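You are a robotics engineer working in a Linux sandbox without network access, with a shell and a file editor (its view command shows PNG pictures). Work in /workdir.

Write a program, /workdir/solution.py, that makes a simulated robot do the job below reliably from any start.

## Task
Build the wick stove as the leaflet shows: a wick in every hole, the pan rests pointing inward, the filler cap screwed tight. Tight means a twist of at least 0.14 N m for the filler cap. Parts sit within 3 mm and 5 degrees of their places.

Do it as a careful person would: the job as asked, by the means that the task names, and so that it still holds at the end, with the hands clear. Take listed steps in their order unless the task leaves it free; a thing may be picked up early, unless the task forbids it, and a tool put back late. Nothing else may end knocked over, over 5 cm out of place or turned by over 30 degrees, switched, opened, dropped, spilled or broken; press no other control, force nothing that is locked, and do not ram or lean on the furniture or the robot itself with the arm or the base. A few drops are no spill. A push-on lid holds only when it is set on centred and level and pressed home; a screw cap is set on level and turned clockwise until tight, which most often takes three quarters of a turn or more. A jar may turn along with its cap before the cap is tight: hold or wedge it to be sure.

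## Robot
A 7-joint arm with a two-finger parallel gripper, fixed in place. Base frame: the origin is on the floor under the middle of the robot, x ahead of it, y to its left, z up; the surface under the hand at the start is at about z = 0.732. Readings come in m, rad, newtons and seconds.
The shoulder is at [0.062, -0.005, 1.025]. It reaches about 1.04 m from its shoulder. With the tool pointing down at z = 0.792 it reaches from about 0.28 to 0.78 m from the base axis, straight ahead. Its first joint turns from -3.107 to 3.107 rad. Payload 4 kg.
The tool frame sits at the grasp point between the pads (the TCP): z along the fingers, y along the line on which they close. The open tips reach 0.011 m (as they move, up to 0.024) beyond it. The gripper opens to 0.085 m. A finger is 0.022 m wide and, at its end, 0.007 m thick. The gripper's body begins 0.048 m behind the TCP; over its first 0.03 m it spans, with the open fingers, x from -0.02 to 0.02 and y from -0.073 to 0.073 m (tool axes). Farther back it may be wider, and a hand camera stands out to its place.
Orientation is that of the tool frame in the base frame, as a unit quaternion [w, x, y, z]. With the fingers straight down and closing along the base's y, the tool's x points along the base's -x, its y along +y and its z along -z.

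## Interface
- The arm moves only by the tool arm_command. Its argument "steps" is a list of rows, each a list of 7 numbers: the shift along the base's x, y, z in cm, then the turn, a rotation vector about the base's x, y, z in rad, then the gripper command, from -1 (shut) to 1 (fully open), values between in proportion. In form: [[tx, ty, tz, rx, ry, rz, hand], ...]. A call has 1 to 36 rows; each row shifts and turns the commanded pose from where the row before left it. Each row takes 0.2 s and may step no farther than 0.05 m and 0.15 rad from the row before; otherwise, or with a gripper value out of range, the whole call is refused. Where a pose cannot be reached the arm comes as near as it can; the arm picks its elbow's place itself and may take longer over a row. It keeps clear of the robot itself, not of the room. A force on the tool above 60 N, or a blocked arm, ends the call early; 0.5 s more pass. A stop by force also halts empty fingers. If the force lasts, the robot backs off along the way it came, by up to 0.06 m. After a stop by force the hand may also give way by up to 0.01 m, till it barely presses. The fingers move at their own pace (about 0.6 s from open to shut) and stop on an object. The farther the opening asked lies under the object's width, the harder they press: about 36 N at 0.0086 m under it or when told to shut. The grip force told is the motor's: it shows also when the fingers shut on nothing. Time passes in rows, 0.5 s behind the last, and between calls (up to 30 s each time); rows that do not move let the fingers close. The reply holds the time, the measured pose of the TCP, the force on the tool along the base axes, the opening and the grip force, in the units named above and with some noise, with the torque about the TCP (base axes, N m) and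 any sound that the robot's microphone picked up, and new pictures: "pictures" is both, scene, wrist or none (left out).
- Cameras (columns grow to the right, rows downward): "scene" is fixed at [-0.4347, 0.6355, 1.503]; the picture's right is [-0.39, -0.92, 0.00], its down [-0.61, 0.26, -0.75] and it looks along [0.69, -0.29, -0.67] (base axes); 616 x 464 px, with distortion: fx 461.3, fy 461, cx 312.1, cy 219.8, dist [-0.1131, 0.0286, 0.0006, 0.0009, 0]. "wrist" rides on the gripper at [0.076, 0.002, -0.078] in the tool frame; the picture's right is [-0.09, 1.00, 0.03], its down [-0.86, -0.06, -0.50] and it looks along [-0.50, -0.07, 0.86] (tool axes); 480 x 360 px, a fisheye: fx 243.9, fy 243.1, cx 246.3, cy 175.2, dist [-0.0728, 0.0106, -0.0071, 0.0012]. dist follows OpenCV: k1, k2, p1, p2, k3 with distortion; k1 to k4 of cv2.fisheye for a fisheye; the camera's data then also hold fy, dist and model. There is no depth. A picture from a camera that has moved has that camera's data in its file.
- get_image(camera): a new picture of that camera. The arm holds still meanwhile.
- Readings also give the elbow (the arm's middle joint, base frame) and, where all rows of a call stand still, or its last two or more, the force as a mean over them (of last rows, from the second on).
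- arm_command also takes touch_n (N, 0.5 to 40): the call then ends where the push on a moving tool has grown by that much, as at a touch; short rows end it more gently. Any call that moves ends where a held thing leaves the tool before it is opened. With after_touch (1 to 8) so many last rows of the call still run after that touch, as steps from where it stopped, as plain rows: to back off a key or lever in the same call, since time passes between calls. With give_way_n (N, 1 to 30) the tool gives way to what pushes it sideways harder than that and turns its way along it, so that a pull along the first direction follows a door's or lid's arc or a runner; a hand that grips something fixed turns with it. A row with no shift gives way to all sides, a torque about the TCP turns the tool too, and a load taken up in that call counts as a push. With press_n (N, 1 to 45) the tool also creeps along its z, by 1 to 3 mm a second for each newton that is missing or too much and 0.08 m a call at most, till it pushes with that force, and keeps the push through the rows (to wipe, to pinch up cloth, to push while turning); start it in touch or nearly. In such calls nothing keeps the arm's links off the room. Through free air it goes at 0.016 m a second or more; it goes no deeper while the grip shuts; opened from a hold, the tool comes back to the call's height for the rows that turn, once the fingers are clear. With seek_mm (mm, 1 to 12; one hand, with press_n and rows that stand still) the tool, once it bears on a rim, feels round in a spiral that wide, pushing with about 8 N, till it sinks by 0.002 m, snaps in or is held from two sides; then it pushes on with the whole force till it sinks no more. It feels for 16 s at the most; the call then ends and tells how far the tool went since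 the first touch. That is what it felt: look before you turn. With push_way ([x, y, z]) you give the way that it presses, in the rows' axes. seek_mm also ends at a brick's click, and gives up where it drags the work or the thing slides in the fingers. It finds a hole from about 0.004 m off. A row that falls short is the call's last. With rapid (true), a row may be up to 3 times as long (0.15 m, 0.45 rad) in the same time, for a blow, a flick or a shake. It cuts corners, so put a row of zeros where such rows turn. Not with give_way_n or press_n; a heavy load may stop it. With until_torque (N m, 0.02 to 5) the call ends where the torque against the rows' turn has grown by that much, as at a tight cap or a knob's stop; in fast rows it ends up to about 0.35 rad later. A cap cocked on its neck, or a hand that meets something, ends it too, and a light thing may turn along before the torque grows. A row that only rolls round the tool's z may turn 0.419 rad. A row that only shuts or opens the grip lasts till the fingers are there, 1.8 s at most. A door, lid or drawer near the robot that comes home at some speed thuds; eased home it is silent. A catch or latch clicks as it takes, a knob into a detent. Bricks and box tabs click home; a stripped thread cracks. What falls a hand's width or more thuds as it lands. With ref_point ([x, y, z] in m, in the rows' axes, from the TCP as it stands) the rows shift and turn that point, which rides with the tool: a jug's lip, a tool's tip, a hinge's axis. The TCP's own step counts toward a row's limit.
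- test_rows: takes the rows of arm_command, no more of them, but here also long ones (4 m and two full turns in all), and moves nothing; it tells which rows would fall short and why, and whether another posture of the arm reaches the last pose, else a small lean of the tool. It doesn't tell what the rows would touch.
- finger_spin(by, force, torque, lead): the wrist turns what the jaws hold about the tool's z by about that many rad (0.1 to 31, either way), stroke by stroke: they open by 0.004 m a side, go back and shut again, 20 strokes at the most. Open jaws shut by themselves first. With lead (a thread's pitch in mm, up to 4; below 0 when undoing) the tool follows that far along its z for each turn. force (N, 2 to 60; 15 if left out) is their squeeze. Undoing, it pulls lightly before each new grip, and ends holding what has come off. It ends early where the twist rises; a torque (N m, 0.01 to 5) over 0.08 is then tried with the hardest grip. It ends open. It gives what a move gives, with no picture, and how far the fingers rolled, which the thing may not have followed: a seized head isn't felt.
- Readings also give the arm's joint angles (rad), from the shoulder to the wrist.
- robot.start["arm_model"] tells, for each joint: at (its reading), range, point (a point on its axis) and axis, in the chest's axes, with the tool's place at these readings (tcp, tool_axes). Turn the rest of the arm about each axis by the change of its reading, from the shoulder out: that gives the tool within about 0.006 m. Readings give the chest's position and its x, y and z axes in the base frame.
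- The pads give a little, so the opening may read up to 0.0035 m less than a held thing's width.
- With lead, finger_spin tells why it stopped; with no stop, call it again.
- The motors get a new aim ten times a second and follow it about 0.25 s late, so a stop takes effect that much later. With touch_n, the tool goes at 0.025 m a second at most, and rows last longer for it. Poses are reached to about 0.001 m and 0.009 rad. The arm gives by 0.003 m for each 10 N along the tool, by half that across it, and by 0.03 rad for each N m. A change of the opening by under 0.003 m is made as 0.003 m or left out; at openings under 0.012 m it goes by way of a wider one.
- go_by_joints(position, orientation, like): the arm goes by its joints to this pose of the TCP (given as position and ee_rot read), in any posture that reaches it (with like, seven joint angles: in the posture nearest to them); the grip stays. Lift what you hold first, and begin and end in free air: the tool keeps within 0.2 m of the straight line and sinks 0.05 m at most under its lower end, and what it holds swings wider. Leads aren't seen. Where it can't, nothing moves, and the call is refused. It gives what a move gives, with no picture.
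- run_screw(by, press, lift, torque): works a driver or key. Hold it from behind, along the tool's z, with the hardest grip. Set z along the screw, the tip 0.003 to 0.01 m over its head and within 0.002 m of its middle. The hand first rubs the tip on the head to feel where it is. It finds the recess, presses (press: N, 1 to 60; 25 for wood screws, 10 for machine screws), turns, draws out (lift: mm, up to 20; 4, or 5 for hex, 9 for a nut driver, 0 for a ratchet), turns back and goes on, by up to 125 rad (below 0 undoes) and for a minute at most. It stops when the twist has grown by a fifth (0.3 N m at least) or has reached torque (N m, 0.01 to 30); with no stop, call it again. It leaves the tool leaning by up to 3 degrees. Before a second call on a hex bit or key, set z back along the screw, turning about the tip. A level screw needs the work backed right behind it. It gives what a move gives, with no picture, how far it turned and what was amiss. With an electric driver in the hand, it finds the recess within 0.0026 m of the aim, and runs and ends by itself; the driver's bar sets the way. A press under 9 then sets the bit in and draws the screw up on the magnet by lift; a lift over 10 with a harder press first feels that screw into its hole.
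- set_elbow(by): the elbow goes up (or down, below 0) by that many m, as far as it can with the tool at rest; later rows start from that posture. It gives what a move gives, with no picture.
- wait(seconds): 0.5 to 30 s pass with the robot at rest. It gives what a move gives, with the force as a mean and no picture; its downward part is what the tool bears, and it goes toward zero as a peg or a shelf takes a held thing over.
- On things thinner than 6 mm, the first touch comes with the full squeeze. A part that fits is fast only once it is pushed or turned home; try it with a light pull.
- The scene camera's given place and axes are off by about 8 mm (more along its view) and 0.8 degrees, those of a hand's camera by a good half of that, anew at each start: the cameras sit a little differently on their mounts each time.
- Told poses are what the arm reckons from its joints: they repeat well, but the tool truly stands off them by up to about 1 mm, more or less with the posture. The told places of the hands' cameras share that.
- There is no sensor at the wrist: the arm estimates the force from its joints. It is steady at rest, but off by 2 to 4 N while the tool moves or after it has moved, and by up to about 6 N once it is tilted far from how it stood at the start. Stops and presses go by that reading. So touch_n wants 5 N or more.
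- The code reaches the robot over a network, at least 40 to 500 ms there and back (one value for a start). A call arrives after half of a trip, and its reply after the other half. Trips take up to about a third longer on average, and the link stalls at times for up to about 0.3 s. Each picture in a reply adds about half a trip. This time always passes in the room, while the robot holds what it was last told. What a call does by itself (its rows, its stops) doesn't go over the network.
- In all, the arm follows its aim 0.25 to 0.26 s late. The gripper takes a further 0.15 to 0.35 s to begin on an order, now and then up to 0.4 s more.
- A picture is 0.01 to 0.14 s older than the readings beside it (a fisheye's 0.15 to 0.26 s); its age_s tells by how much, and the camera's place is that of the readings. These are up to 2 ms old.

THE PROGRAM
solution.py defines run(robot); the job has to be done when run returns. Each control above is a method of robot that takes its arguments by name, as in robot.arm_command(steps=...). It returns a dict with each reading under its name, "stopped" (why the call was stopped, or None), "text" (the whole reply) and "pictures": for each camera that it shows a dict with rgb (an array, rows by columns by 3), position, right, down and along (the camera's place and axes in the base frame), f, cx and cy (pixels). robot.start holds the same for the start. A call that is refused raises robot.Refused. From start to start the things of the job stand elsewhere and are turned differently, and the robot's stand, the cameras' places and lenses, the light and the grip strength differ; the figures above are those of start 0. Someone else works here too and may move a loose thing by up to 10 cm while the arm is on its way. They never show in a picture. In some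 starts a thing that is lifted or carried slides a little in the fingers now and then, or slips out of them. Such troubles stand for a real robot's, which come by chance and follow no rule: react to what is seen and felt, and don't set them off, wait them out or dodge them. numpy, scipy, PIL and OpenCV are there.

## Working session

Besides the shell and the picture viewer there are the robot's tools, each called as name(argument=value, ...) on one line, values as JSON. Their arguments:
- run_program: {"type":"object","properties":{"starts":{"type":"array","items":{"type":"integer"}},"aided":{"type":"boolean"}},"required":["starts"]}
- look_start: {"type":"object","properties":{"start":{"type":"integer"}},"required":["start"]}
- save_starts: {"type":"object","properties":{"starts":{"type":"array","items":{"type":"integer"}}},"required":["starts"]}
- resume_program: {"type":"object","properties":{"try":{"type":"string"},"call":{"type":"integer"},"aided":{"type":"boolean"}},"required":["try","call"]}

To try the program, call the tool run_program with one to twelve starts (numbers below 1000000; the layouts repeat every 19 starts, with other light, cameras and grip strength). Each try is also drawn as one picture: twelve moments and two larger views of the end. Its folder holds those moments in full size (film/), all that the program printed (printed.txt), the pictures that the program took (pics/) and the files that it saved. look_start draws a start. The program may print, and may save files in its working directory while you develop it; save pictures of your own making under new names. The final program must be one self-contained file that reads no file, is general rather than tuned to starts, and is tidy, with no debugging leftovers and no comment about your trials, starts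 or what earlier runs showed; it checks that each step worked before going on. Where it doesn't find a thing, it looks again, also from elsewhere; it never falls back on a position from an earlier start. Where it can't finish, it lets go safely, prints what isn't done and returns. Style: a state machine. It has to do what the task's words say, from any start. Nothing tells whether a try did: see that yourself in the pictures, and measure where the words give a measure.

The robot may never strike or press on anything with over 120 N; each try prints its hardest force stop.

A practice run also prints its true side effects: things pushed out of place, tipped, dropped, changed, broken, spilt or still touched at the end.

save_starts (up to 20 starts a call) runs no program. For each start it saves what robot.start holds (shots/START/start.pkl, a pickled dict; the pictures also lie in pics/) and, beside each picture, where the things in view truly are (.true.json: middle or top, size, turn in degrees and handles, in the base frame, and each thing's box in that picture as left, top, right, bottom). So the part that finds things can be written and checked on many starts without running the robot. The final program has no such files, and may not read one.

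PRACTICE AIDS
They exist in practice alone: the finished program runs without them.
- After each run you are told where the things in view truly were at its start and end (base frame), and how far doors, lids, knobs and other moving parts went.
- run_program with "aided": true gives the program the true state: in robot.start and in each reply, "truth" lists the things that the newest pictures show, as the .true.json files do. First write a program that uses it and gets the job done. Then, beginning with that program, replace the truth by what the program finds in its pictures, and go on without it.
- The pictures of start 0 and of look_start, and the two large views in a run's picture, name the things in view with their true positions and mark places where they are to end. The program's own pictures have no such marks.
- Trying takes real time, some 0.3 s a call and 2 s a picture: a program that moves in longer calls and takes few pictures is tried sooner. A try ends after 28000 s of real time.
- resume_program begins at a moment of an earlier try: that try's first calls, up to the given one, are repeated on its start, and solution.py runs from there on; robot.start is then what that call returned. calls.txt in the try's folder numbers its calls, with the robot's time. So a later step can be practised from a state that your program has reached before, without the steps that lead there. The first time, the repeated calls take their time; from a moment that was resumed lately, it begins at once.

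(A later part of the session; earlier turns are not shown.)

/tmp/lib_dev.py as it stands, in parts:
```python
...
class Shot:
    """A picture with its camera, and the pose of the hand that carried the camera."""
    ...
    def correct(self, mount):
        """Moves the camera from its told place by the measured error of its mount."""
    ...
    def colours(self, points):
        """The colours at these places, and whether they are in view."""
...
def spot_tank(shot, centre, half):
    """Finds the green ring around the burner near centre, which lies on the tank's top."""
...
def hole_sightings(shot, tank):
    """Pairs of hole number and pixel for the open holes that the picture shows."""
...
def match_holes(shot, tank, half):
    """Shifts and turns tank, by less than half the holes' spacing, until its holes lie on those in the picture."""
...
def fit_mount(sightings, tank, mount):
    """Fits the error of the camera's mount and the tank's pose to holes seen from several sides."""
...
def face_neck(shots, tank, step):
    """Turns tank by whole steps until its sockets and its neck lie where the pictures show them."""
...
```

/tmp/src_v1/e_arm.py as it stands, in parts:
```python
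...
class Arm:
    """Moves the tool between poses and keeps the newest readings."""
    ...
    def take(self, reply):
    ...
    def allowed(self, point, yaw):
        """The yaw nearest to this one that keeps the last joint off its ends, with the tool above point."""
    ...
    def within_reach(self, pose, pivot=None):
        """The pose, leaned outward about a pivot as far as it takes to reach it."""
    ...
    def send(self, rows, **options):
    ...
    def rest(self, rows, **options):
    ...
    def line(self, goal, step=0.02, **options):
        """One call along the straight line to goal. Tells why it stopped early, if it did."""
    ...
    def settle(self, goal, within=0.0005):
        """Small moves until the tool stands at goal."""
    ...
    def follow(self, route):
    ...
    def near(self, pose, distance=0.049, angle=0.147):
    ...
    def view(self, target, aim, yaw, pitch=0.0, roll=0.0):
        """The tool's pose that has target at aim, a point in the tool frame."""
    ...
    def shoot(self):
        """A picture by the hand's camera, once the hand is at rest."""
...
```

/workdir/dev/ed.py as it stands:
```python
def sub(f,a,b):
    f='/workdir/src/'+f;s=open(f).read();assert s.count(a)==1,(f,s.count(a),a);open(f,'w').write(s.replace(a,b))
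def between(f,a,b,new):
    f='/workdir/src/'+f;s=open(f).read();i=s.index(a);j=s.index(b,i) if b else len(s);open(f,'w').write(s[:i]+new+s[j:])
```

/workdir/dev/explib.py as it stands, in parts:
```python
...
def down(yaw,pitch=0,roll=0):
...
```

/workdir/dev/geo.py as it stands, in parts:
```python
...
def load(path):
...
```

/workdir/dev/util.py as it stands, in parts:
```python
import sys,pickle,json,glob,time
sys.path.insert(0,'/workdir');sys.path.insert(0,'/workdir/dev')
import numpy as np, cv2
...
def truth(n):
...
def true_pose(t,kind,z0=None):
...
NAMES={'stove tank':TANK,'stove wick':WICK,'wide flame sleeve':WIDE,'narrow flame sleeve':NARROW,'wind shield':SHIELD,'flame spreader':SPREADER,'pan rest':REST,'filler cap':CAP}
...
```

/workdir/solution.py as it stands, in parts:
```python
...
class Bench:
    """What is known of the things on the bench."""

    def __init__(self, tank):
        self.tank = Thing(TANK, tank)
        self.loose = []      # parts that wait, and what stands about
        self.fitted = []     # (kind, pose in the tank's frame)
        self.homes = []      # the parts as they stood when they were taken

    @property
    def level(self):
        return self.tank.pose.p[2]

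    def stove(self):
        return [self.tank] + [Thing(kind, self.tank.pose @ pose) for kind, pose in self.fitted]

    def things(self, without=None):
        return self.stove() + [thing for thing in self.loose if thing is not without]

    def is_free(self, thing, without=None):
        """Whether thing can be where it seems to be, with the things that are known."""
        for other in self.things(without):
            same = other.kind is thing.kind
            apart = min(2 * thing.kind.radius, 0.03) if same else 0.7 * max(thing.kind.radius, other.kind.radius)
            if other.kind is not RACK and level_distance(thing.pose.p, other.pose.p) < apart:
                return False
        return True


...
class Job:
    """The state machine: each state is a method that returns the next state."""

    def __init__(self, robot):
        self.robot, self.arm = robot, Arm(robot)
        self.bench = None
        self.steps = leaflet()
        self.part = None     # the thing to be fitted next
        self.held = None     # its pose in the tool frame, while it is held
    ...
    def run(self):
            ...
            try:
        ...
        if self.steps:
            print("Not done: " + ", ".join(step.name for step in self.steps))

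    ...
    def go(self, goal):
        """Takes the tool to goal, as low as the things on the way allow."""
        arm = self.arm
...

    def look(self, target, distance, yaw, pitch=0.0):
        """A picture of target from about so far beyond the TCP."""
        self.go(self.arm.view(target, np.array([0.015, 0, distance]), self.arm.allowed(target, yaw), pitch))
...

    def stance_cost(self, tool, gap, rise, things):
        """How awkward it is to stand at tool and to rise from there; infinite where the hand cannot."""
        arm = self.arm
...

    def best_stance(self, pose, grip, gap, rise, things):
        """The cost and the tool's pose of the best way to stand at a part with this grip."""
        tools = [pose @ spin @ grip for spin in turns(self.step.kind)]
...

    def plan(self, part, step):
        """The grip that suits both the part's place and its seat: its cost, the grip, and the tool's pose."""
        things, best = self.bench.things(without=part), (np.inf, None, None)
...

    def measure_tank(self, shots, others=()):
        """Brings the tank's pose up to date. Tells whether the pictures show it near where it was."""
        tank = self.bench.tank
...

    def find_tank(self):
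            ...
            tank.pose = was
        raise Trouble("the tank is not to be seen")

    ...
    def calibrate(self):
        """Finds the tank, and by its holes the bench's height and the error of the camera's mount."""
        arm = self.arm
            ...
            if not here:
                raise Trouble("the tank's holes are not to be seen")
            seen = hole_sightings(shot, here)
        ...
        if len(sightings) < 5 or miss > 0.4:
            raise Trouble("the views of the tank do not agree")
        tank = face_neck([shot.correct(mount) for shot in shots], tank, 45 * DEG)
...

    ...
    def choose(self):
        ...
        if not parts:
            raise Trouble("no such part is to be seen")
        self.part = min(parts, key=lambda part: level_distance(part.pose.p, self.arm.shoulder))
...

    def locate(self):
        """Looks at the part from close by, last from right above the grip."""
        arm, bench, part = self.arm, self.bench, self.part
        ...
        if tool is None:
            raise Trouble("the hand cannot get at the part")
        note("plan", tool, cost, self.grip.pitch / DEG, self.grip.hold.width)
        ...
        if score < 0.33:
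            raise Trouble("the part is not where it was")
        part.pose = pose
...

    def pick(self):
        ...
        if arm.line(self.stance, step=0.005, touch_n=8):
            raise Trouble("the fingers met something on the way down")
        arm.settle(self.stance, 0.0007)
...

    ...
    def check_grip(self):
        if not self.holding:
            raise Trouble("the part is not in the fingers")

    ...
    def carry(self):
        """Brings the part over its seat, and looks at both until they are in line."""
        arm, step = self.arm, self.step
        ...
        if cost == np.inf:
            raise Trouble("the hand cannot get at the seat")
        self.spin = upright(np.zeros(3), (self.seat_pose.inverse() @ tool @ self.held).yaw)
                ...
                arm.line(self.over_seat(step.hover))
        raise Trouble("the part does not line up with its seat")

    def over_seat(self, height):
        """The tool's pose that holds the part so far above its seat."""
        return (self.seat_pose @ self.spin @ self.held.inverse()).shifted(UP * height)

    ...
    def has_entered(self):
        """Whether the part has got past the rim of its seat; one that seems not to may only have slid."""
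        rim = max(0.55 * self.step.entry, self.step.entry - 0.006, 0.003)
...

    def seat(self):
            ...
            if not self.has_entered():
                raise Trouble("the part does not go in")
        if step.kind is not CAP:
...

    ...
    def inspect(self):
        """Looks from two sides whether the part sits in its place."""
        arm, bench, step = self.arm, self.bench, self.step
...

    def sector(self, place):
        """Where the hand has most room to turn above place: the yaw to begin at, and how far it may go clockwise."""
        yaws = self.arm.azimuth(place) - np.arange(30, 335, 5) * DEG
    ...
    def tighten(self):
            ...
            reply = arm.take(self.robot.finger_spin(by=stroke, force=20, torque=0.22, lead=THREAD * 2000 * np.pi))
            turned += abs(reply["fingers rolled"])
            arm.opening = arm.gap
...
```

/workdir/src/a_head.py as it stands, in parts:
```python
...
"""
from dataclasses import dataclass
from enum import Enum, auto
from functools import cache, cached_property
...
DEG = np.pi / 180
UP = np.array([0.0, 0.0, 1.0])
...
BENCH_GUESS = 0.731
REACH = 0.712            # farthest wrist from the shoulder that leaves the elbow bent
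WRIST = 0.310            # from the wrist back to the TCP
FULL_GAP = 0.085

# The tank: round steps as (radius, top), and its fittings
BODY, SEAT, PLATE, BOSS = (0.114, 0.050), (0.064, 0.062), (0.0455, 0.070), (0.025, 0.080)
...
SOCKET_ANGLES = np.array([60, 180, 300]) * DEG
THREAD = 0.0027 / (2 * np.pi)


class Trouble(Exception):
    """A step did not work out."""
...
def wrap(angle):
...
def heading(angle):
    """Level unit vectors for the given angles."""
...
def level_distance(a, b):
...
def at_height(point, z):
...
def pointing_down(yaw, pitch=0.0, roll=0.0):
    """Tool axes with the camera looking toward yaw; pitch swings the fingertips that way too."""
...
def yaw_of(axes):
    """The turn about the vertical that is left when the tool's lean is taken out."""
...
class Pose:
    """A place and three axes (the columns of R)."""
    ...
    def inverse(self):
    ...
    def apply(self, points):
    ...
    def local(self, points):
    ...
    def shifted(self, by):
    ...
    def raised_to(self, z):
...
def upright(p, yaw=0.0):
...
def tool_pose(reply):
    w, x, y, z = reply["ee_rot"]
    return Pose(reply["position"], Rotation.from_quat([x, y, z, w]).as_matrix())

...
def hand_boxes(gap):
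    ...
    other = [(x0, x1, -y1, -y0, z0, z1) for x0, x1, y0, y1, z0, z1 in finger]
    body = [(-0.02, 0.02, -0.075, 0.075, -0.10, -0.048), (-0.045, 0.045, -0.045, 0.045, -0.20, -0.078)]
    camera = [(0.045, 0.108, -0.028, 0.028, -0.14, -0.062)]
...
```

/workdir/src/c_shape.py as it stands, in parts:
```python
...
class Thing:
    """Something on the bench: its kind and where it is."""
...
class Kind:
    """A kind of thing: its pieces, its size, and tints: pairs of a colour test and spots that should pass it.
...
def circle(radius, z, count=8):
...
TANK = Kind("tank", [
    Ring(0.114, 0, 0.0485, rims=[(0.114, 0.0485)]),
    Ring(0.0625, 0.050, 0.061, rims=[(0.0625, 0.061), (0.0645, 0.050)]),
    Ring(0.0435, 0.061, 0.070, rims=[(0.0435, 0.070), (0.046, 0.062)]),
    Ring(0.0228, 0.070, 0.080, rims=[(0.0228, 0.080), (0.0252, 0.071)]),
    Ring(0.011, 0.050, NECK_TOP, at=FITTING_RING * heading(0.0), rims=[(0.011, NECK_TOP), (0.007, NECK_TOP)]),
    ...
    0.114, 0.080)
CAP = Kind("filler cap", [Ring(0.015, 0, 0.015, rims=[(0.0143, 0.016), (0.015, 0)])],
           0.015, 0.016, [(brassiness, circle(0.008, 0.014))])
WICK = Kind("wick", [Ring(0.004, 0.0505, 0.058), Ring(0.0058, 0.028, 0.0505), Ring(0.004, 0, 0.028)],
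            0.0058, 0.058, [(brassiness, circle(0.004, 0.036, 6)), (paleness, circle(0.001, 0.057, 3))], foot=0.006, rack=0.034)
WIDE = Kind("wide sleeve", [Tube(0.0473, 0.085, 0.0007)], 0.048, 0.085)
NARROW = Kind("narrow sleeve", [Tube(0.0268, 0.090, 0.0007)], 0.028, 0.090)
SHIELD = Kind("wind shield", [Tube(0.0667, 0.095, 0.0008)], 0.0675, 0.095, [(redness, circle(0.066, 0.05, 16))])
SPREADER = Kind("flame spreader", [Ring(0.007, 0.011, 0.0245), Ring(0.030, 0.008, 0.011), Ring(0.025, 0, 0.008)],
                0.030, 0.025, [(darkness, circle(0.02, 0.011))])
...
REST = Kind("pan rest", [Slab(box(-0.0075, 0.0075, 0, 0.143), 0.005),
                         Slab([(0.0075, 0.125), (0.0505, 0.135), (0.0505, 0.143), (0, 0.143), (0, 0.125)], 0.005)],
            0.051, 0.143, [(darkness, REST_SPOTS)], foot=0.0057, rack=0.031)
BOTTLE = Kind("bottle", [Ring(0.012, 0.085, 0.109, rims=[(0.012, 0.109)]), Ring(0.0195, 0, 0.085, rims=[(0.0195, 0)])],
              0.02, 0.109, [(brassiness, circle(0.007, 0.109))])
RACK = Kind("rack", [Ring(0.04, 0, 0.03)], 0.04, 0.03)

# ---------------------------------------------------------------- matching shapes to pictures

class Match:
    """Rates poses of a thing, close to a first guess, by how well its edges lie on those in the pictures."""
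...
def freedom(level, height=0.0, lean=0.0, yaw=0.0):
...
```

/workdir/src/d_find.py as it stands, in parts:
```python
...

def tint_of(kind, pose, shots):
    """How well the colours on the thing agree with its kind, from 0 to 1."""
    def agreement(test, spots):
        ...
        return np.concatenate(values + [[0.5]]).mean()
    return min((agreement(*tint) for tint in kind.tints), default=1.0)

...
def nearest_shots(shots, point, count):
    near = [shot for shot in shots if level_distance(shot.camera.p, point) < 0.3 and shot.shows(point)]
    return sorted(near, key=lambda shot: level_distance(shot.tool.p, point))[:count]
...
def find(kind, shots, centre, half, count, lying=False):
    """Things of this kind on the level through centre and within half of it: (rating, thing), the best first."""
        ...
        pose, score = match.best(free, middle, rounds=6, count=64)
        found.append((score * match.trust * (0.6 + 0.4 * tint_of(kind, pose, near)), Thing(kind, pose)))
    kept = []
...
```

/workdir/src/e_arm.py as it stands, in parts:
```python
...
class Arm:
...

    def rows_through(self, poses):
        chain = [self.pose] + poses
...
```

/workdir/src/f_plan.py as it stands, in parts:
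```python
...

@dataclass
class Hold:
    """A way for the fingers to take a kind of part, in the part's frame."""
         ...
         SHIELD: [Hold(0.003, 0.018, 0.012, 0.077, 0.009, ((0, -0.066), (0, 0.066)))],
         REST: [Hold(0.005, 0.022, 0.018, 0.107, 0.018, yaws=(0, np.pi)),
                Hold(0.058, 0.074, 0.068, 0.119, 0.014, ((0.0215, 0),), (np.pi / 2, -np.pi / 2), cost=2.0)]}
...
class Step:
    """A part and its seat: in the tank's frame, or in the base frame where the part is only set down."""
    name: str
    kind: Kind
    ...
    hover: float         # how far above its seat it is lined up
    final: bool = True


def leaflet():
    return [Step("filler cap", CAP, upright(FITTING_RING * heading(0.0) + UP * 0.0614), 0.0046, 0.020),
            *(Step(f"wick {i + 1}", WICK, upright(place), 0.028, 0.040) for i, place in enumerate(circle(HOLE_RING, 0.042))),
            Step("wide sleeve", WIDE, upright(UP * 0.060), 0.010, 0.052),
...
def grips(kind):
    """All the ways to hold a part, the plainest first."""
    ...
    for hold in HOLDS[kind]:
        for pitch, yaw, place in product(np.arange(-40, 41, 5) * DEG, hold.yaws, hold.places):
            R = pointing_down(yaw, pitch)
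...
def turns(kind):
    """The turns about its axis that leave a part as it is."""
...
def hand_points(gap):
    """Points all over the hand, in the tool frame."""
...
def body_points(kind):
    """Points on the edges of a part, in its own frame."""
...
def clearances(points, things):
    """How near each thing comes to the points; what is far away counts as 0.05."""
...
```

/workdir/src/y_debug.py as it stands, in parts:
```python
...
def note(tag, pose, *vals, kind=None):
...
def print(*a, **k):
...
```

```bash
cd /workdir; cp -r src dev/old/src_v2; python3 - <<'E'
import sys;sys.path.insert(0,'dev')
from ed import *
sub('a_head.py',"from dataclasses import dataclass\n","from dataclasses import dataclass, replace\n")
sub('a_head.py',"(-0.045, 0.045, -0.045, 0.045, -0.20, -0.078)]","(-0.045, 0.045, -0.045, 0.045, -0.26, -0.078)]")
sub('c_shape.py','CAP = Kind("filler cap"','TANK_RIM = Kind("tank", TANK.pieces[:1], 0.114, 0.050)\nCAP = Kind("filler cap"')
sub('d_find.py','''def tint_of(kind, pose, shots):
    """How well the colours on the thing agree with its kind, from 0 to 1."""''','''# The least rating at which a thing counts as found, the plainest things first
LEAST_RATING = {SHIELD: 0.35, WIDE: 0.35, NARROW: 0.35, REST: 0.45, SPREADER: 0.41, BOTTLE: 0.30, CAP: 0.35, WICK: 0.24}


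def tint_of(kind, pose, shots):
    """A factor on a thing's rating, from 0.6 to 1: how well its colours agree with its kind."""''')
sub('d_find.py',"    return min((agreement(*tint) for tint in kind.tints), default=1.0)","    return 0.6 + 0.4 * min((agreement(*tint) for tint in kind.tints), default=1.0)")
sub('d_find.py',"(0.6 + 0.4 * tint_of(kind, pose, near))","tint_of(kind, pose, near)")
sub('d_find.py',"point) < 0.3 and","point) < 0.38 and")
between('f_plan.py','    """A part and its seat:','    name: str','    """A part and its seat in the tank\'s frame. A step that is not final only sets the part down for a new grip."""\n')
sub('f_plan.py',"    final: bool = True\n","""    final: bool = True

    @property
    def on_tank(self):
        return np.hypot(*self.seat.p[:2]) < BODY[0]
""")
sub('f_plan.py',"@dataclass\nclass Step","@dataclass(eq=False)\nclass Step")
sub('f_plan.py',"Hold(0.005, 0.022, 0.018, 0.107, 0.018, yaws=(0, np.pi))","Hold(0.005, 0.022, 0.018, 0.107, 0.018, ((0.006, 0),), (0, np.pi))")
sub('f_plan.py',"np.arange(-40, 41, 5) * DEG","np.arange(-48, 49, 4) * DEG")
E
cat > src/g_job.py <<'E'
# ---------------------------------------------------------------- the bench

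class Bench:
    """What is known of the things on the bench."""

    def __init__(self, tank):
        self.tank = Thing(TANK, tank)
        self.loose = []      # parts that wait, and what stands about
        self.fitted = []     # the steps that are done
        self.homes = []      # the parts as they stood on the bench when they were taken

    @property
    def level(self):
        return self.tank.pose.p[2]

    def seated(self, step):
        return Thing(step.kind, self.tank.pose @ step.seat)

    def things(self, without=None):
        return [self.tank, *map(self.seated, self.fitted), *(thing for thing in self.loose if thing is not without)]

    def is_on_tank(self, thing):
        return level_distance(thing.middle, self.tank.pose.p) < BODY[0]

    def is_free(self, thing, without=None):
        """Whether thing can be where it seems to be, with the things that are known."""
        for other in self.things(without):
            same = other.kind is thing.kind
            apart = min(2 * thing.kind.radius, 0.03) if same else 0.7 * max(thing.kind.radius, other.kind.radius)
            if other.kind is not RACK and level_distance(thing.middle, other.middle) < apart:
                return False
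        return not self.is_on_tank(thing)


# ---------------------------------------------------------------- the job

class State(Enum):
    CALIBRATE = auto()
    SURVEY = auto()
    CHOOSE = auto()
    LOCATE = auto()
    PICK = auto()
    CARRY = auto()
    SEAT = auto()
    RELEASE = auto()
    INSPECT = auto()
    TIGHTEN = auto()
    RECOVER = auto()
    FINISH = auto()
    DONE = auto()


class Job:
    """The state machine: each state is a method that returns the next state."""

    PATIENCE = 12            # troubles with one part before the job is given up

    def __init__(self, robot):
        self.robot, self.arm = robot, Arm(robot)
        self.bench = None
        self.steps = leaflet()
        self.part = None     # the thing to be fitted next
        self.grip = None     # how it is taken
        self.stance = None   # the tool's pose for taking it
        self.held = None     # its pose in the tool frame, while it is held
        self.spin = None     # its turn on the seat
        self.looks = 0       # how often its seat is still to be looked at, should it go missing
        self.troubles = 0    # since the last part was fitted
        self.tight = False

    def run(self):
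        state = State.CALIBRATE
        while state is not State.DONE:
            try:
                state = getattr(self, state.name.lower())()
            except (Trouble, self.robot.Refused) as trouble:
                print(f"{self.step.name if self.steps else 'stove'}, {state.name.lower()}: {trouble}")
                self.troubles += 1
                if state is State.FINISH:
                    state = State.DONE
                else:
                    state = State.RECOVER if self.troubles < self.PATIENCE + 3 else State.FINISH
        left = [step.name for step in self.steps if step.final]
        print("Not done: " + ", ".join(left) if left else "The stove is built.")

    @property
    def step(self):
        return self.steps[0]

    @property
    def hold(self):
        return self.grip.hold

    @property
    def seat_pose(self):
        return self.bench.tank.pose @ self.step.seat

    # ------------------------------------------------------------ moving and looking

    def go(self, goal):
        """Takes the tool to goal, as low as the things on the way allow."""
        arm = self.arm
        points = hand_points(round(arm.gap, 3))[::2]
        arm.pivot = np.zeros(3)
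        if self.held:
            points = np.vstack([points, self.held.apply(body_points(self.step.kind))])
            arm.pivot = self.held.p
        things = self.bench.things() if self.bench else []
        far = level_distance(goal.p, arm.pose.p) > 0.12
        if far and not self.held:
            arm.raise_elbow()
        floor = (self.bench.level if self.bench else BENCH_GUESS) + (0.12 if far else 0.02)
        for height in min(goal.p[2], arm.pose.p[2]) + np.arange(0, 0.4, 0.02):
            route = arm.route(goal, height)
            swept = (pose.apply(points) for pose in route[1][::-2])
            if all(p[:, 2].min() > floor and clearances(p, things).min(initial=1) > 0.02 for p in swept):
                break
        arm.follow(route)

    def look(self, target, distance, yaw, pitch=0.0):
        """A picture of target from about so far beyond the TCP."""
        self.go(self.arm.view(target, np.array([0.015, 0, distance]), self.arm.allowed(target, yaw), pitch))
        return self.arm.shoot()

    def overlook(self, azimuth, radius, level):
        """A picture of the bench from high above a place, given by its direction and distance from the shoulder."""
        place = at_height(self.arm.shoulder + radius * heading(azimuth), level + 0.30)
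        self.go(self.arm.within_reach(Pose(place, pointing_down(azimuth + np.pi / 2, -8 * DEG)), place))
        return self.arm.shoot()

    def stance_cost(self, tool, gap, rise, things):
        """How awkward it is to stand at tool and to rise from there; infinite where the hand cannot."""
        arm = self.arm
        stretch = max(arm.stretch(tool), arm.stretch(tool.shifted(UP * rise)))
        twist = abs(arm.twist(tool))
        if stretch > REACH or twist > 162 * DEG:
            return np.inf
        points = tool.apply(hand_points(gap))
        gaps = clearances(points, things)
        if gaps.min() < 0.001 or points[:, 2].min() < self.bench.level + 0.002:
            return np.inf
        tight = np.clip(1 - gaps / 0.025, 0, None) ** 2
        return 2 * tight.max() + 0.3 * tight.sum() + max(stretch - REACH + 0.015, 0) * 60 + 0.1 * twist

    def best_stance(self, pose, grip, gap, rise, things):
        """The cost and the tool's pose of the best way to stand at a part with this grip."""
        tools = [pose @ spin @ grip for spin in turns(self.step.kind)]
        return min(((self.stance_cost(tool, gap, rise, things), tool) for tool in tools), key=lambda pair: pair[0])

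    def plan(self, part, step):
        """The grip that suits both the part's place and its seat: its cost, the grip, and the tool's pose."""
        things, best = self.bench.things(without=part), (np.inf, None, None)
        seat = self.bench.seated(step).pose
        for grip in grips(part.kind):
            cost = grip.cost
            if cost < best[0]:
                cost += self.best_stance(seat, grip.pose, grip.hold.width + 0.005, step.hover + 0.012, things)[0]
            if cost < best[0]:
                picking, tool = self.best_stance(part.pose, grip.pose, grip.hold.opening, LIFT, things)
                cost += picking
            if cost < best[0]:
                best = (cost, grip, tool)
        return best

    def delivery(self, step):
        """The cost and the tool's pose for setting the part that is held on this step's seat."""
        return self.best_stance(self.bench.seated(step).pose, self.held.inverse(), self.hold.width + 0.002,
                                step.hover, self.bench.things())

    def put_aside(self, cost):
        """Puts in a step that sets the part down for a new grip: where such a part stood, or on an open seat."""
        step, bench = self.step, self.bench
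        entry = step.kind.rack - step.kind.foot
        places = [replace(step, seat=bench.tank.pose.inverse() @ home.pose, entry=entry, hover=entry + 0.013, final=False)
                  for home in bench.homes if home.kind is step.kind and bench.is_free(home, self.part)]
        places += [replace(other, name=step.name, final=False) for other in self.steps[1:] if other.kind is step.kind]
        costs = [cost(place) for place in places]
        if min(costs, default=np.inf) < np.inf:
            self.steps.insert(0, places[np.argmin(costs)])
            note("stage", self.seat_pose, *self.step.seat.p)

    def measure_tank(self, shots, others=()):
        """Brings the tank's pose up to date. Tells whether the pictures show it near where it was."""
        tank = self.bench.tank
        match = Match(TANK, tank.pose, shots, self.bench.things()[1:] + list(others))
        if match.weight < 20:
            return False
        pose, score = match.best(freedom(0.0015, yaw=0.01), caution=1 / match.weight)
        note("tank", pose, score, match.weight)
        if score > 0.4:
            tank.pose = pose
        return score > 0.4

    def find_tank(self):
        """Makes sure of the tank from above, and finds it anew if it has been moved."""
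        tank, was = self.bench.tank, self.bench.tank.pose
        for side in (90, -90, 180):
            shot = self.look(was.p + UP * 0.05, 0.26 + 0.1 * bool(self.held), self.arm.azimuth(was.p) + side * DEG)
            if self.measure_tank([shot]):
                if level_distance(tank.pose.p, was.p) < 0.003:
                    tank.pose = was
                return
            for _, rim in find(TANK_RIM, [shot], was.p, 0.1, 1)[:1]:
                tank.pose = face_neck([shot], rim.pose, 1 * DEG)
                if self.measure_tank([shot]):
                    return
            tank.pose = was
        raise Trouble("the tank is not to be seen")

    # ------------------------------------------------------------ getting to know the bench

    def glimpse_tank(self):
        """Roughly where the tank's top is: by the fixed camera, or else by the hand's."""
        around = at_height(self.arm.shoulder, BENCH_GUESS + BODY[1])
        spot = spot_tank(Shot(self.robot.get_image(camera="scene")["pictures"]["scene"]), around, 0.9)
        if spot is not None and self.troubles % 3 < 2:
            return spot
        for azimuth in self.arm.azimuth(self.robot.start["position"]) + np.array([0, 25, 50, -25]) * DEG:
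            spot = spot_tank(self.overlook(azimuth, 0.55, BENCH_GUESS + 0.02), around + 0.55 * heading(azimuth), 0.25)
            if spot is not None:
                return spot
        raise Trouble("the tank is not to be seen")

    def calibrate(self):
        """Finds the tank, and by its holes the bench's height and the error of the camera's mount."""
        arm, spot = self.arm, self.glimpse_tank()
        azimuth, tank, mount, shots, sightings, miss = arm.azimuth(spot), None, np.zeros(6), [], [], 1.0
        way = -DEG if self.troubles % 2 == 0 else DEG
        for side, aim, pitch, roll in [(30, (0.03, 0, 0.22), 0, 0), (60, (0.01, 0, 0.13), 0, 0),
                                       (110, (0.04, 0, 0.14), -25, 0), (150, (0.03, 0.06, 0.13), 0, 0),
                                       (195, (0.03, 0, 0.15), 20, 0), (240, (0.03, -0.06, 0.13), 0, 0),
                                       (280, (0.03, 0, 0.15), 0, -22), (320, (0.06, 0, 0.13), 0, 0)]:
            self.go(arm.view(spot + UP * 0.02, np.array(aim), azimuth + side * way, pitch * DEG, roll * DEG))
            shot = arm.shoot().correct(mount)
            shots.append(shot)
            if tank is None:
                spot = spot_tank(shot, spot, 0.13)
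                tank = spot is not None and match_holes(shot, upright(spot - UP * BODY[1]), 0.02)
            here = tank and match_holes(shot, tank, 0.015)
            if not here:
                raise Trouble("the tank's holes are not to be seen")
            seen = hole_sightings(shot, here)
            if seen:
                sightings.append((shot, seen))
            if len(sightings) > 1:
                mount, tank, miss = fit_mount(sightings, tank, mount)
        if len(sightings) < 5 or miss > 0.4:
            raise Trouble("the views of the tank do not agree")
        tank = face_neck([shot.correct(mount) for shot in shots], tank, 45 * DEG)
        grey = np.median(np.vstack([shot.colours(tank.apply(circle(0.055, SEAT[1], 36)))[0] for shot in shots]), 0)
        arm.mount, arm.white, self.bench = mount, grey / grey.mean(), Bench(tank)
        note("cal", tank, miss)
        self.troubles = 0
        return State.SURVEY

    def survey(self):
        """Goes over the whole bench, from new places after a trouble, and lists what stands on it."""
        bench = self.bench
        self.arm.grip(FULL_GAP)
        middle = self.arm.azimuth(bench.tank.pose.p) + (0, 5, -5)[self.troubles % 3] * DEG
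        shots = [self.overlook(middle + side * DEG, 0.40, bench.level) for side in (40, 20, 0, -20, -40)]
        shots += [self.overlook(middle + side * DEG, 0.60, bench.level) for side in range(-45, 46, 15)]
        bench.loose = [thing for thing in bench.loose if bench.is_on_tank(thing)]
        for kind, least in LEAST_RATING.items():
            wanted = sum(step.kind is kind for step in self.steps) - sum(thing.kind is kind for thing in bench.loose)
            wanted += 4 * (kind is BOTTLE)
            for rating, thing in find(kind, shots, bench.tank.pose.p, 0.6, wanted + 3) if wanted > 0 else []:
                if wanted and rating > least and bench.is_free(thing):
                    note("survey " + kind.name, thing.pose, rating, kind=kind)
                    bench.loose.append(thing)
                    wanted -= 1
                    if kind.rack:
                        bench.loose.append(Thing(RACK, upright(at_height(thing.pose.p, bench.level))))
        return State.CHOOSE

    # ------------------------------------------------------------ taking a part

    def choose(self):
        """Picks out the part for the next step; of the pan rests, the one that is hardest to fit goes first."""
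        if not self.steps:
            return State.FINISH
        parts = [thing for thing in self.bench.loose if thing.kind is self.step.kind]
        parts = [part for part in parts if self.bench.is_on_tank(part)] or parts
        if not parts:
            raise Trouble("no such part is to be seen")
        parts.sort(key=lambda part: level_distance(part.pose.p, self.arm.shoulder))
        self.part = parts[self.troubles // 2 % len(parts)]
        if self.step.kind is REST:
            costs = np.array([[min(self.plan(part, step)[0], 99) for part in parts] for step in self.steps])
            seat, part = max(zip(*linear_sum_assignment(costs)), key=lambda pair: costs[pair])
            self.steps.insert(0, self.steps.pop(seat))
            self.part = parts[part]
        part, step = self.part, self.step
        if self.plan(part, step)[0] == np.inf:
            self.put_aside(lambda place: self.plan(part, place)[0] + self.plan(self.bench.seated(place), step)[0])
        return State.LOCATE

    def locate(self):
        """Looks at the part from close by, last from right above the grip."""
        arm, bench, part = self.arm, self.bench, self.part
        cost, self.grip, tool = self.plan(part, self.step)
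        if cost == np.inf:
            raise Trouble("the hand cannot get at the part")
        note("plan", tool, cost, self.grip.pitch / DEG, self.grip.hold.width)
        spin = (part.pose.inverse() @ tool @ self.grip.pose.inverse()).yaw
        shots = []
        arm.opening = max(self.hold.opening, 0.05)
        if part.kind is REST:
            shots.append(self.look(part.pose.apply([0.01, 0, 0.10]), 0.13, yaw_of(tool.R) + 60 * DEG))
        self.go(arm.within_reach(tool.shifted(UP * 0.055), tool.p))
        shots.append(arm.shoot())
        match = Match(part.kind, part.pose, shots, bench.things(without=part), bench.level + part.kind.rack - 0.001)
        pose, score = match.best(freedom(0.002, 0.0005, 0.015, 0.03) if part.kind is REST else freedom(0.002), rounds=12)
        note("locate", pose, score, match.weight, tint_of(part.kind, pose, shots), kind=part.kind)
        if score * tint_of(part.kind, pose, shots) < 0.27:
            raise Trouble("the part is not where it was")
        part.pose = pose
        self.stance = pose @ upright(np.zeros(3), spin) @ self.grip.pose
        return State.PICK

    def pick(self):
        arm, bench, part = self.arm, self.bench, self.part
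        arm.opening = self.hold.opening
        above = self.stance.shifted(UP * (part.kind.height - self.hold.low + 0.006))
        arm.line(above)
        arm.settle(above, 0.001)
        if arm.line(self.stance, step=0.005, touch_n=8):
            raise Trouble("the fingers met something on the way down")
        arm.settle(self.stance, 0.0007)
        arm.grip(0.0)
        self.held = self.grip.pose.inverse().shifted(-self.stance.local(arm.pose.p) * [1, 0, 1])
        self.check_grip()
        bench.loose.remove(part)
        bench.homes.append(Thing(part.kind, upright(part.pose.p, part.pose.yaw)))
        arm.line(self.stance.shifted(UP * LIFT), step=0.008)
        self.track(arm.shoot())
        return State.CARRY

    @property
    def holding(self):
        return self.held is not None and max(0.6 * self.hold.width - 0.001, 0.001) < self.arm.gap < self.hold.width + 0.005

    def check_grip(self):
        if not self.holding:
            raise Trouble("the part is not in the fingers")

    def let_slide(self, by):
        """Takes note that the part hangs so much lower in the fingers."""
        self.held = self.held.shifted(-by * self.arm.pose.R[2])

    def track(self, shot):
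        """Checks the grip, and follows a round part where the picture shows that it has slid down."""
        self.check_grip()
        tool, kind = self.arm.pose, self.step.kind
        pose, fits = tool @ self.held, []
        if kind is REST:
            note("track", pose, kind=kind)
            return
        for slide in np.arange(0, 0.025, 0.002):
            match = Match(kind, pose.shifted(-UP * slide), [shot], self.bench.things())
            fits.append(match.best(freedom(0.0005, 0.0007, 0.006), tool.p, rounds=4, count=64, caution=0.005))
        slid, score = max(fits, key=lambda fit: fit[1])
        note("track", pose, max(fits[0][1], fits[1][1]), score, (pose.p - slid.p)[2] * 1000, self.arm.gap * 1000, kind=kind)
        if score > max(fits[0][1], fits[1][1]) + 0.06:
            self.let_slide(pose.p[2] - slid.p[2])
            note("slid", slid, kind=kind)

    # ------------------------------------------------------------ fitting a part

    def over_seat(self, height):
        """The tool's pose that holds the part so far above its seat."""
        return (self.seat_pose @ self.spin @ self.held.inverse()).shifted(UP * height)

    def above_seat(self):
        return (self.arm.pose @ self.held).p[2] - self.seat_pose.p[2]

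    def approach(self):
        """Goes to above the seat, the last of the way gently."""
        cost, tool = self.delivery(self.step)
        if cost == np.inf:
            raise Trouble("the hand cannot get at the seat")
        self.spin = upright(np.zeros(3), (self.seat_pose.inverse() @ tool @ self.held).yaw)
        self.looks = 2
        self.go(self.over_seat(self.step.hover + 0.02))
        self.arm.line(self.over_seat(self.step.hover), step=0.005, touch_n=7)

    def carry(self):
        """Brings the part over its seat, and looks at both until they are in line."""
        arm, step = self.arm, self.step
        self.approach()
        doubtful = step.on_tank
        for _ in range(5):
            shot = arm.shoot()
            self.track(shot)
            if step.on_tank and not self.measure_tank([shot], [Thing(step.kind, arm.pose @ self.held)]) and doubtful:
                self.find_tank()
                self.approach()
                doubtful = False
            elif arm.near(self.over_seat(step.hover), 0.003, 0.02):
                return State.SEAT
            else:
                arm.line(self.over_seat(step.hover), step=0.005, touch_n=7)
        raise Trouble("the part does not line up with its seat")

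    def peck(self, offset):
        """Lowers the part, so far beside its seat, until it touches."""
        start = self.over_seat(self.above_seat() + 0.003 * bool(self.arm.reply["stopped"])).shifted(offset)
        self.arm.line(start)
        self.arm.settle(start)
        self.arm.line(self.over_seat(-0.006).shifted(offset), step=0.002, touch_n=6)
        note("touch", self.arm.pose, self.above_seat() * 1000)
        self.check_grip()

    def has_entered(self):
        """Whether the part has got past the rim of its seat; one that seems not to may only have slid."""
        rim = max(0.55 * self.step.entry, self.step.entry - 0.006, 0.003)
        if self.above_seat() > rim and self.step.kind is not REST:
            self.track(self.arm.shoot())
        elif self.above_seat() > self.step.entry:
            self.let_slide(self.above_seat() - self.step.entry)
        return self.above_seat() <= rim

    def feel_for_seat(self):
        """Tries the seat itself, then places round it, then spirals. Tells whether the part went in."""
        inward = self.seat_pose.R[:, 0]
        pecks = [np.zeros(3), *circle(0.0009, 0, 5), *circle(0.002, 0, 8)]
        spirals = [np.zeros(3), 0.006 * inward, -0.005 * inward]
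        for offset in pecks[:1 if self.step.kind is REST and not self.hold.cost else None]:
            self.peck(offset)
            if self.has_entered():
                return True
        for offset in spirals[:None if self.step.kind is REST else 1]:
            self.peck(offset)
            self.arm.rest(4, press_n=10, seek_mm=5, push_way=[0, 0, -1])
            note("seek", self.arm.pose, self.above_seat() * 1000)
            self.check_grip()
            if self.has_entered():
                return True
        return False

    def seat(self):
        """Lowers the part into its seat and presses it home."""
        self.arm.line(self.over_seat(self.step.entry + 0.004), step=0.005, touch_n=6)
        if not self.feel_for_seat():
            raise Trouble("the part does not go in")
        if self.step.final and self.step.kind is not CAP:
            self.arm.rest(5, press_n=12, push_way=[0, 0, -1])
            note("press", self.arm.pose, self.above_seat() * 1000)
        return State.RELEASE

    def release(self):
        arm = self.arm
        if self.step.final and self.step.kind is not CAP:
            arm.line(arm.pose.shifted(UP * 0.002))
        arm.grip(self.hold.release)
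        self.held, arm.pivot = None, np.zeros(3)
        arm.line(arm.pose.shifted(UP * (self.step.kind.height - self.hold.low + 0.005)), step=0.008)
        return State.INSPECT

    def inspect(self):
        """Looks from two sides whether the part sits in its place."""
        arm, bench, step = self.arm, self.bench, self.step
        self.looks -= 1
        arm.opening = max(arm.opening, 0.06)
        part, yaw = bench.seated(step), yaw_of(arm.pose.R)
        side = (80 if arm.twist(arm.pose) < 70 * DEG else -80) * DEG
        bench.loose.append(part)
        try:
            shots = [self.look(part.pose.apply(UP * step.kind.height), 0.10, yaw + angle) for angle in (0, side)]
            if step.on_tank and not self.measure_tank(shots):
                self.find_tank()
        finally:
            bench.loose.remove(part)
        match = Match(step.kind, self.seat_pose, shots, bench.things(), bench.level + step.kind.rack - 0.001)
        part.pose, score = match.best(freedom(0.001, 0.002, 0.015, 0.03 * (step.kind is REST)), rounds=12)
        off = part.middle - bench.seated(step).middle
        note("inspect", part.pose, score, tint_of(step.kind, part.pose, shots), *(off * 1000), part.pose.tilt / DEG, kind=step.kind)
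        if score * tint_of(step.kind, part.pose, shots) < (0.48 if step.kind is SPREADER else 0.25):
            raise Trouble("the part is not to be seen in its place")
        if not step.final:
            self.part = bench.seated(self.steps.pop(0))
            bench.loose.append(self.part)
            self.looks = 0
            return State.LOCATE if self.troubles < self.PATIENCE else State.FINISH
        if np.linalg.norm(off) > 0.0045 or part.pose.tilt > 4 * DEG:
            raise Trouble("the part does not sit right")
        if step.kind is CAP and not self.tight:
            return State.TIGHTEN
        bench.fitted.append(self.steps.pop(0))
        self.troubles = self.looks = 0
        return State.CHOOSE

    def sector(self, place):
        """Where the hand has most room to turn above place: the yaw to begin at, and how far it may go clockwise."""
        yaws = self.arm.azimuth(place) - np.arange(30, 335, 5) * DEG
        points, things = hand_points(0.045), self.bench.things()[1:]
        gaps = np.array([clearances(Pose(place, pointing_down(yaw)).apply(points), things).min() for yaw in yaws])
        options = [(min(gaps[i:i + n + 1].min(), 0.025) * n ** 0.5 - 0.002 * abs(wrap(yaws[i] - yaw_of(self.arm.pose.R))), i, n)
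                   for n in (3, 6, 9, 12, 16, 20, 24) for i in range(len(yaws) - n)]
        _, i, n = max(options)
        return yaws[i], n * 5 * DEG

    def tighten(self):
        """Screws the cap down in strokes, within the sector where the hand has room, until the twist is there."""
        arm, step, grip = self.arm, self.step, grips(CAP)[0].pose
        yaw, stroke = self.sector((self.seat_pose @ grip).p - UP * 0.009)
        note("stroke", arm.pose, stroke / DEG)

        def stance():
            return Pose((self.seat_pose @ grip).p, pointing_down(yaw))

        arm.opening, self.looks, turned = self.hold.opening, self.PATIENCE, 0.0
        self.go(stance().shifted(UP * 0.025))
        if arm.line(stance(), step=0.008, touch_n=8):
            raise Trouble("the fingers met something on the way down")
        while turned < 30:
            arm.settle(stance(), 0.0007)
            reply = arm.take(self.robot.finger_spin(by=stroke, force=20, torque=CAP_TWIST, lead=1000 * LEAD))
            arm.opening, rolled = arm.gap, abs(reply["fingers rolled"])
            turned += rolled
            step.seat = step.seat.raised_to(max(step.seat.p[2] - LEAD * rolled / (2 * np.pi), CAP_DOWN))
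            if reply["stopped"]:
                break
            back = (yaw - yaw_of(arm.pose.R) + 0.3) % (2 * np.pi) - 0.3
            arm.send([[0, 0, 0, 0, 0, back / 6]] * 6)
        note("tight", arm.pose, turned, step.seat.p[2] * 1000)
        if "torque asked" not in (reply["stopped"] or ""):
            raise Trouble("the cap is not tight")
        self.tight, step.seat = True, step.seat.raised_to(CAP_DOWN)
        arm.line(arm.pose.shifted(UP * 0.02), step=0.008)
        return State.INSPECT

    # ------------------------------------------------------------ after a trouble, and at the end

    def recover(self):
        """Gets the hand clear, and takes the step up again at the state that suits."""
        arm = self.arm
        arm.rest(2)
        if self.holding:
            arm.line(arm.pose.shifted(UP * np.clip(self.step.hover - self.above_seat(), 0.01, 0.09)), step=0.008)
            if self.step.final and (self.troubles % 3 == 0 or self.troubles > self.PATIENCE):
                self.put_aside(lambda place: self.delivery(place)[0])
            return State.CARRY
        if self.held:
            arm.grip(max(self.hold.release, arm.gap + 0.008))
        self.held, arm.pivot = None, np.zeros(3)
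        arm.line(arm.within_reach(arm.pose.shifted(UP * 0.04)), step=0.008)
        if self.troubles >= self.PATIENCE:
            return State.FINISH
        if self.bench is None:
            return State.CALIBRATE
        if self.looks > 0:
            return State.INSPECT
        self.steps = [step for step in self.steps if step.final]
        return State.SURVEY

    def finish(self):
        """Sets down what may still be held, and takes the hand away."""
        arm = self.arm
        if self.holding:
            arm.line(arm.pose.raised_to(self.bench.level), step=0.01, touch_n=6)
            arm.grip(self.hold.release)
        self.held = None
        self.go(arm.pose.raised_to(BENCH_GUESS + 0.33))
        return State.DONE


def run(robot):
    Job(robot).run()
E
python3 - <<'E'
import sys;sys.path.insert(0,'/workdir/dev')
from ed import *
sub('a_head.py',"THREAD = 0.0027 / (2 * np.pi)\n","LEAD = 0.0027            # of the neck's thread\nCAP_DOWN = 0.0535        # the height of the cap's rim when it is screwed home\nCAP_TWIST = 0.22         # N m\n")
sub('a_head.py',"FULL_GAP = 0.085\n","FULL_GAP = 0.085\nLIFT = 0.036             # straight up, to get a part out of its rack\n")
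sub('e_arm.py',"    def rows_through(",'''    def raise_elbow(self):
        """Brings back an elbow that has wandered off to the side."""
        if abs(self.reply["joint angles"][2]) > 0.7:
            self.take(self.robot.set_elbow(by=0.2))

    def rows_through(''')
E
./build.sh; cat > dev/t13.py <<'E'
from util import *
import util
class FR: pass
Job.choose.__globals__['note']=lambda *a,**k:None
for n in range(19)[int(sys.argv[1])::2]:
    r=FR();r.start=pickle.load(open(f'shots/{n}/start.pkl','rb'));T=truth(n)
    j=Job(r);j.bench=Bench(true_pose(T['stove tank'][0],TANK));t0=time.time()
    for nm,k in NAMES.items():
        if k not in (TANK,CAP): j.bench.loose+=[Thing(k,true_pose(t,k)) for t in T.get(nm,[])]
    out=f"{n:2d}";staged=False
    while j.steps:
        st=j.step
        if st.kind is not CAP:
            if not staged: j.choose()
            st=j.step;c,g,tool=j.plan(j.part,st);j.bench.loose.remove(j.part)
            if st.name not in [f'wick {i}' for i in range(2,8)] or c>3.5: out+=f" |{st.name[:3]}{'' if st.final else 'STAGE'} {c:.1f}"+(f" {g.pitch/DEG:.0f}{'E' if g.hold.cost else ''}" if g else "")
        staged=not st.final
        if staged: j.part=j.bench.seated(st);j.bench.loose.append(j.part)
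        else: j.bench.fitted.append(st)
        j.steps.pop(0)
    print(out,round(time.time()-t0))
E
export OMP_NUM_THREADS=1; python3 dev/t13.py 0 & python3 dev/t13.py 1; wait
```

```text
 1 |wic 2.3 0 |wic 2.2 0 |wid 0.4 -8 |nar 1.9 -12 |fla 1.1 0 |win 2.8 -12 |pan 2.0 8 |pan 1.6 0 |pan 0.4 0 20
 3 |wic 2.1 0 |wic 2.1 0 |wid 0.0 0 |nar 2.7 -24 |fla 1.3 -4 |win 2.2 0 |pan 2.3 16 |pan 1.5 0 |pan 0.4 0 16
 5 |wic 2.0 0 |wic 2.2 0 |wid 0.0 0 |nar 2.9 -24 |fla 1.1 0 |win 2.1 0 |pan 1.8 0 |pan 0.5 0 |pan 0.5 0 21
 7 |wic 2.2 0 |wic 2.2 0 |wid 0.1 0 |nar 1.3 0 |fla 1.4 0 |win 2.1 0 |pan 2.0 0 |pan 0.6 0 |pan 0.5 0 21
 9 |wic 2.1 0 |wic 2.2 0 |wid 0.1 0 |nar 3.0 -28 |fla 1.1 0 |win 2.1 0 |pan 2.0 -12 |pan 1.7 0 |pan 0.6 0 18
11 |wic 2.2 0 |wic 2.2 0 |wid 0.0 0 |nar 1.8 -8 |fla 1.1 0 |win 2.1 0 |pan 1.8 0 |pan 0.6 0 |pan 0.4 0 20
13 |wic 2.1 0 |wic 2.2 0 |wid 0.1 0 |nar 1.5 -4 |fla 1.1 0 |win 2.1 0 |pan 1.8 0 |pan 0.5 0 |pan 0.3 0 21
15 |wic 2.1 0 |wic 2.1 0 |wid 0.0 0 |nar 1.9 -12 |fla 1.1 0 |win 2.1 0 |pan 4.6 -24E |pan 4.5 -16E |pan 1.2 -12 21
17 |wic 2.1 0 |wic 2.2 0 |wid 0.9 -16 |nar 3.2 -28 |fla 1.3 0 |win 2.8 -12 |pan 2.5 -16 |pan 0.5 0 |pan 0.5 0 18
 0 |wic 2.2 0 |wic 2.2 0 |wid 0.1 0 |nar 1.3 0 |fla 1.1 0 |win 2.2 0 |pan 1.7 0 |pan 1.7 0 |pan 0.4 0 21
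 2 |wic 2.1 0 |wic 2.3 -4 |wid 0.4 -8 |nar 2.7 -24 |fla 1.3 -4 |win 2.3 0 |pan 2.7 -20 |pan 0.5 0 |pan 0.5 0 14
 4 |wic 2.1 0 |wic 2.2 -4 |wid 0.5 -8 |nar 2.7 -24 |fla 1.7 -12 |win 2.3 0 |pan 3.7 -8E |pan 2.4 -24 |pan 0.5 0 10
 6 |wic 2.0 0 |wic 2.2 0 |wid 1.4 -24 |nar 2.4 -20 |fla 1.2 0 |win 2.2 0 |panSTAGE 2.1 -12 |pan 1.3 -12 |pan 1.7 -4 |pan 0.5 0 18
 8 |wic 2.2 0 |wic 2.2 0 |wid 0.1 0 |nar 2.1 -16 |fla 1.2 0 |win 2.8 -12 |pan 2.1 -12 |pan 1.6 0 |pan 0.5 0 17
10 |wic 2.1 0 |wic 2.2 0 |wid 0.0 0 |nar 1.4 0 |fla 1.1 0 |win 2.1 0 |pan 1.9 0 |pan 0.6 0 |pan 0.5 0 21
12 |wic 2.0 0 |wic 2.2 0 |wid 0.0 0 |nar 1.3 0 |fla 1.2 0 |win 2.1 0 |pan 1.8 0 |pan 0.5 0 |pan 0.5 0 22
14 |wic 2.2 0 |wic 2.1 0 |wid 0.0 0 |nar 2.4 -20 |fla 1.1 0 |win 2.1 0 |pan 1.8 0 |pan 0.6 0 |pan 0.4 0 22
16 |wic 2.1 0 |wic 2.2 0 |wid 0.0 0 |nar 1.4 0 |fla 1.2 0 |win 2.1 0 |pan 1.8 0 |pan 0.6 0 |pan 0.5 0 20
18 |wic 2.2 0 |wic 2.2 0 |wid 0.9 -16 |nar 1.5 -4 |fla 1.1 0 |win 2.1 0 |pan 1.8 0 |pan 0.6 0 |pan 0.5 0 23
```

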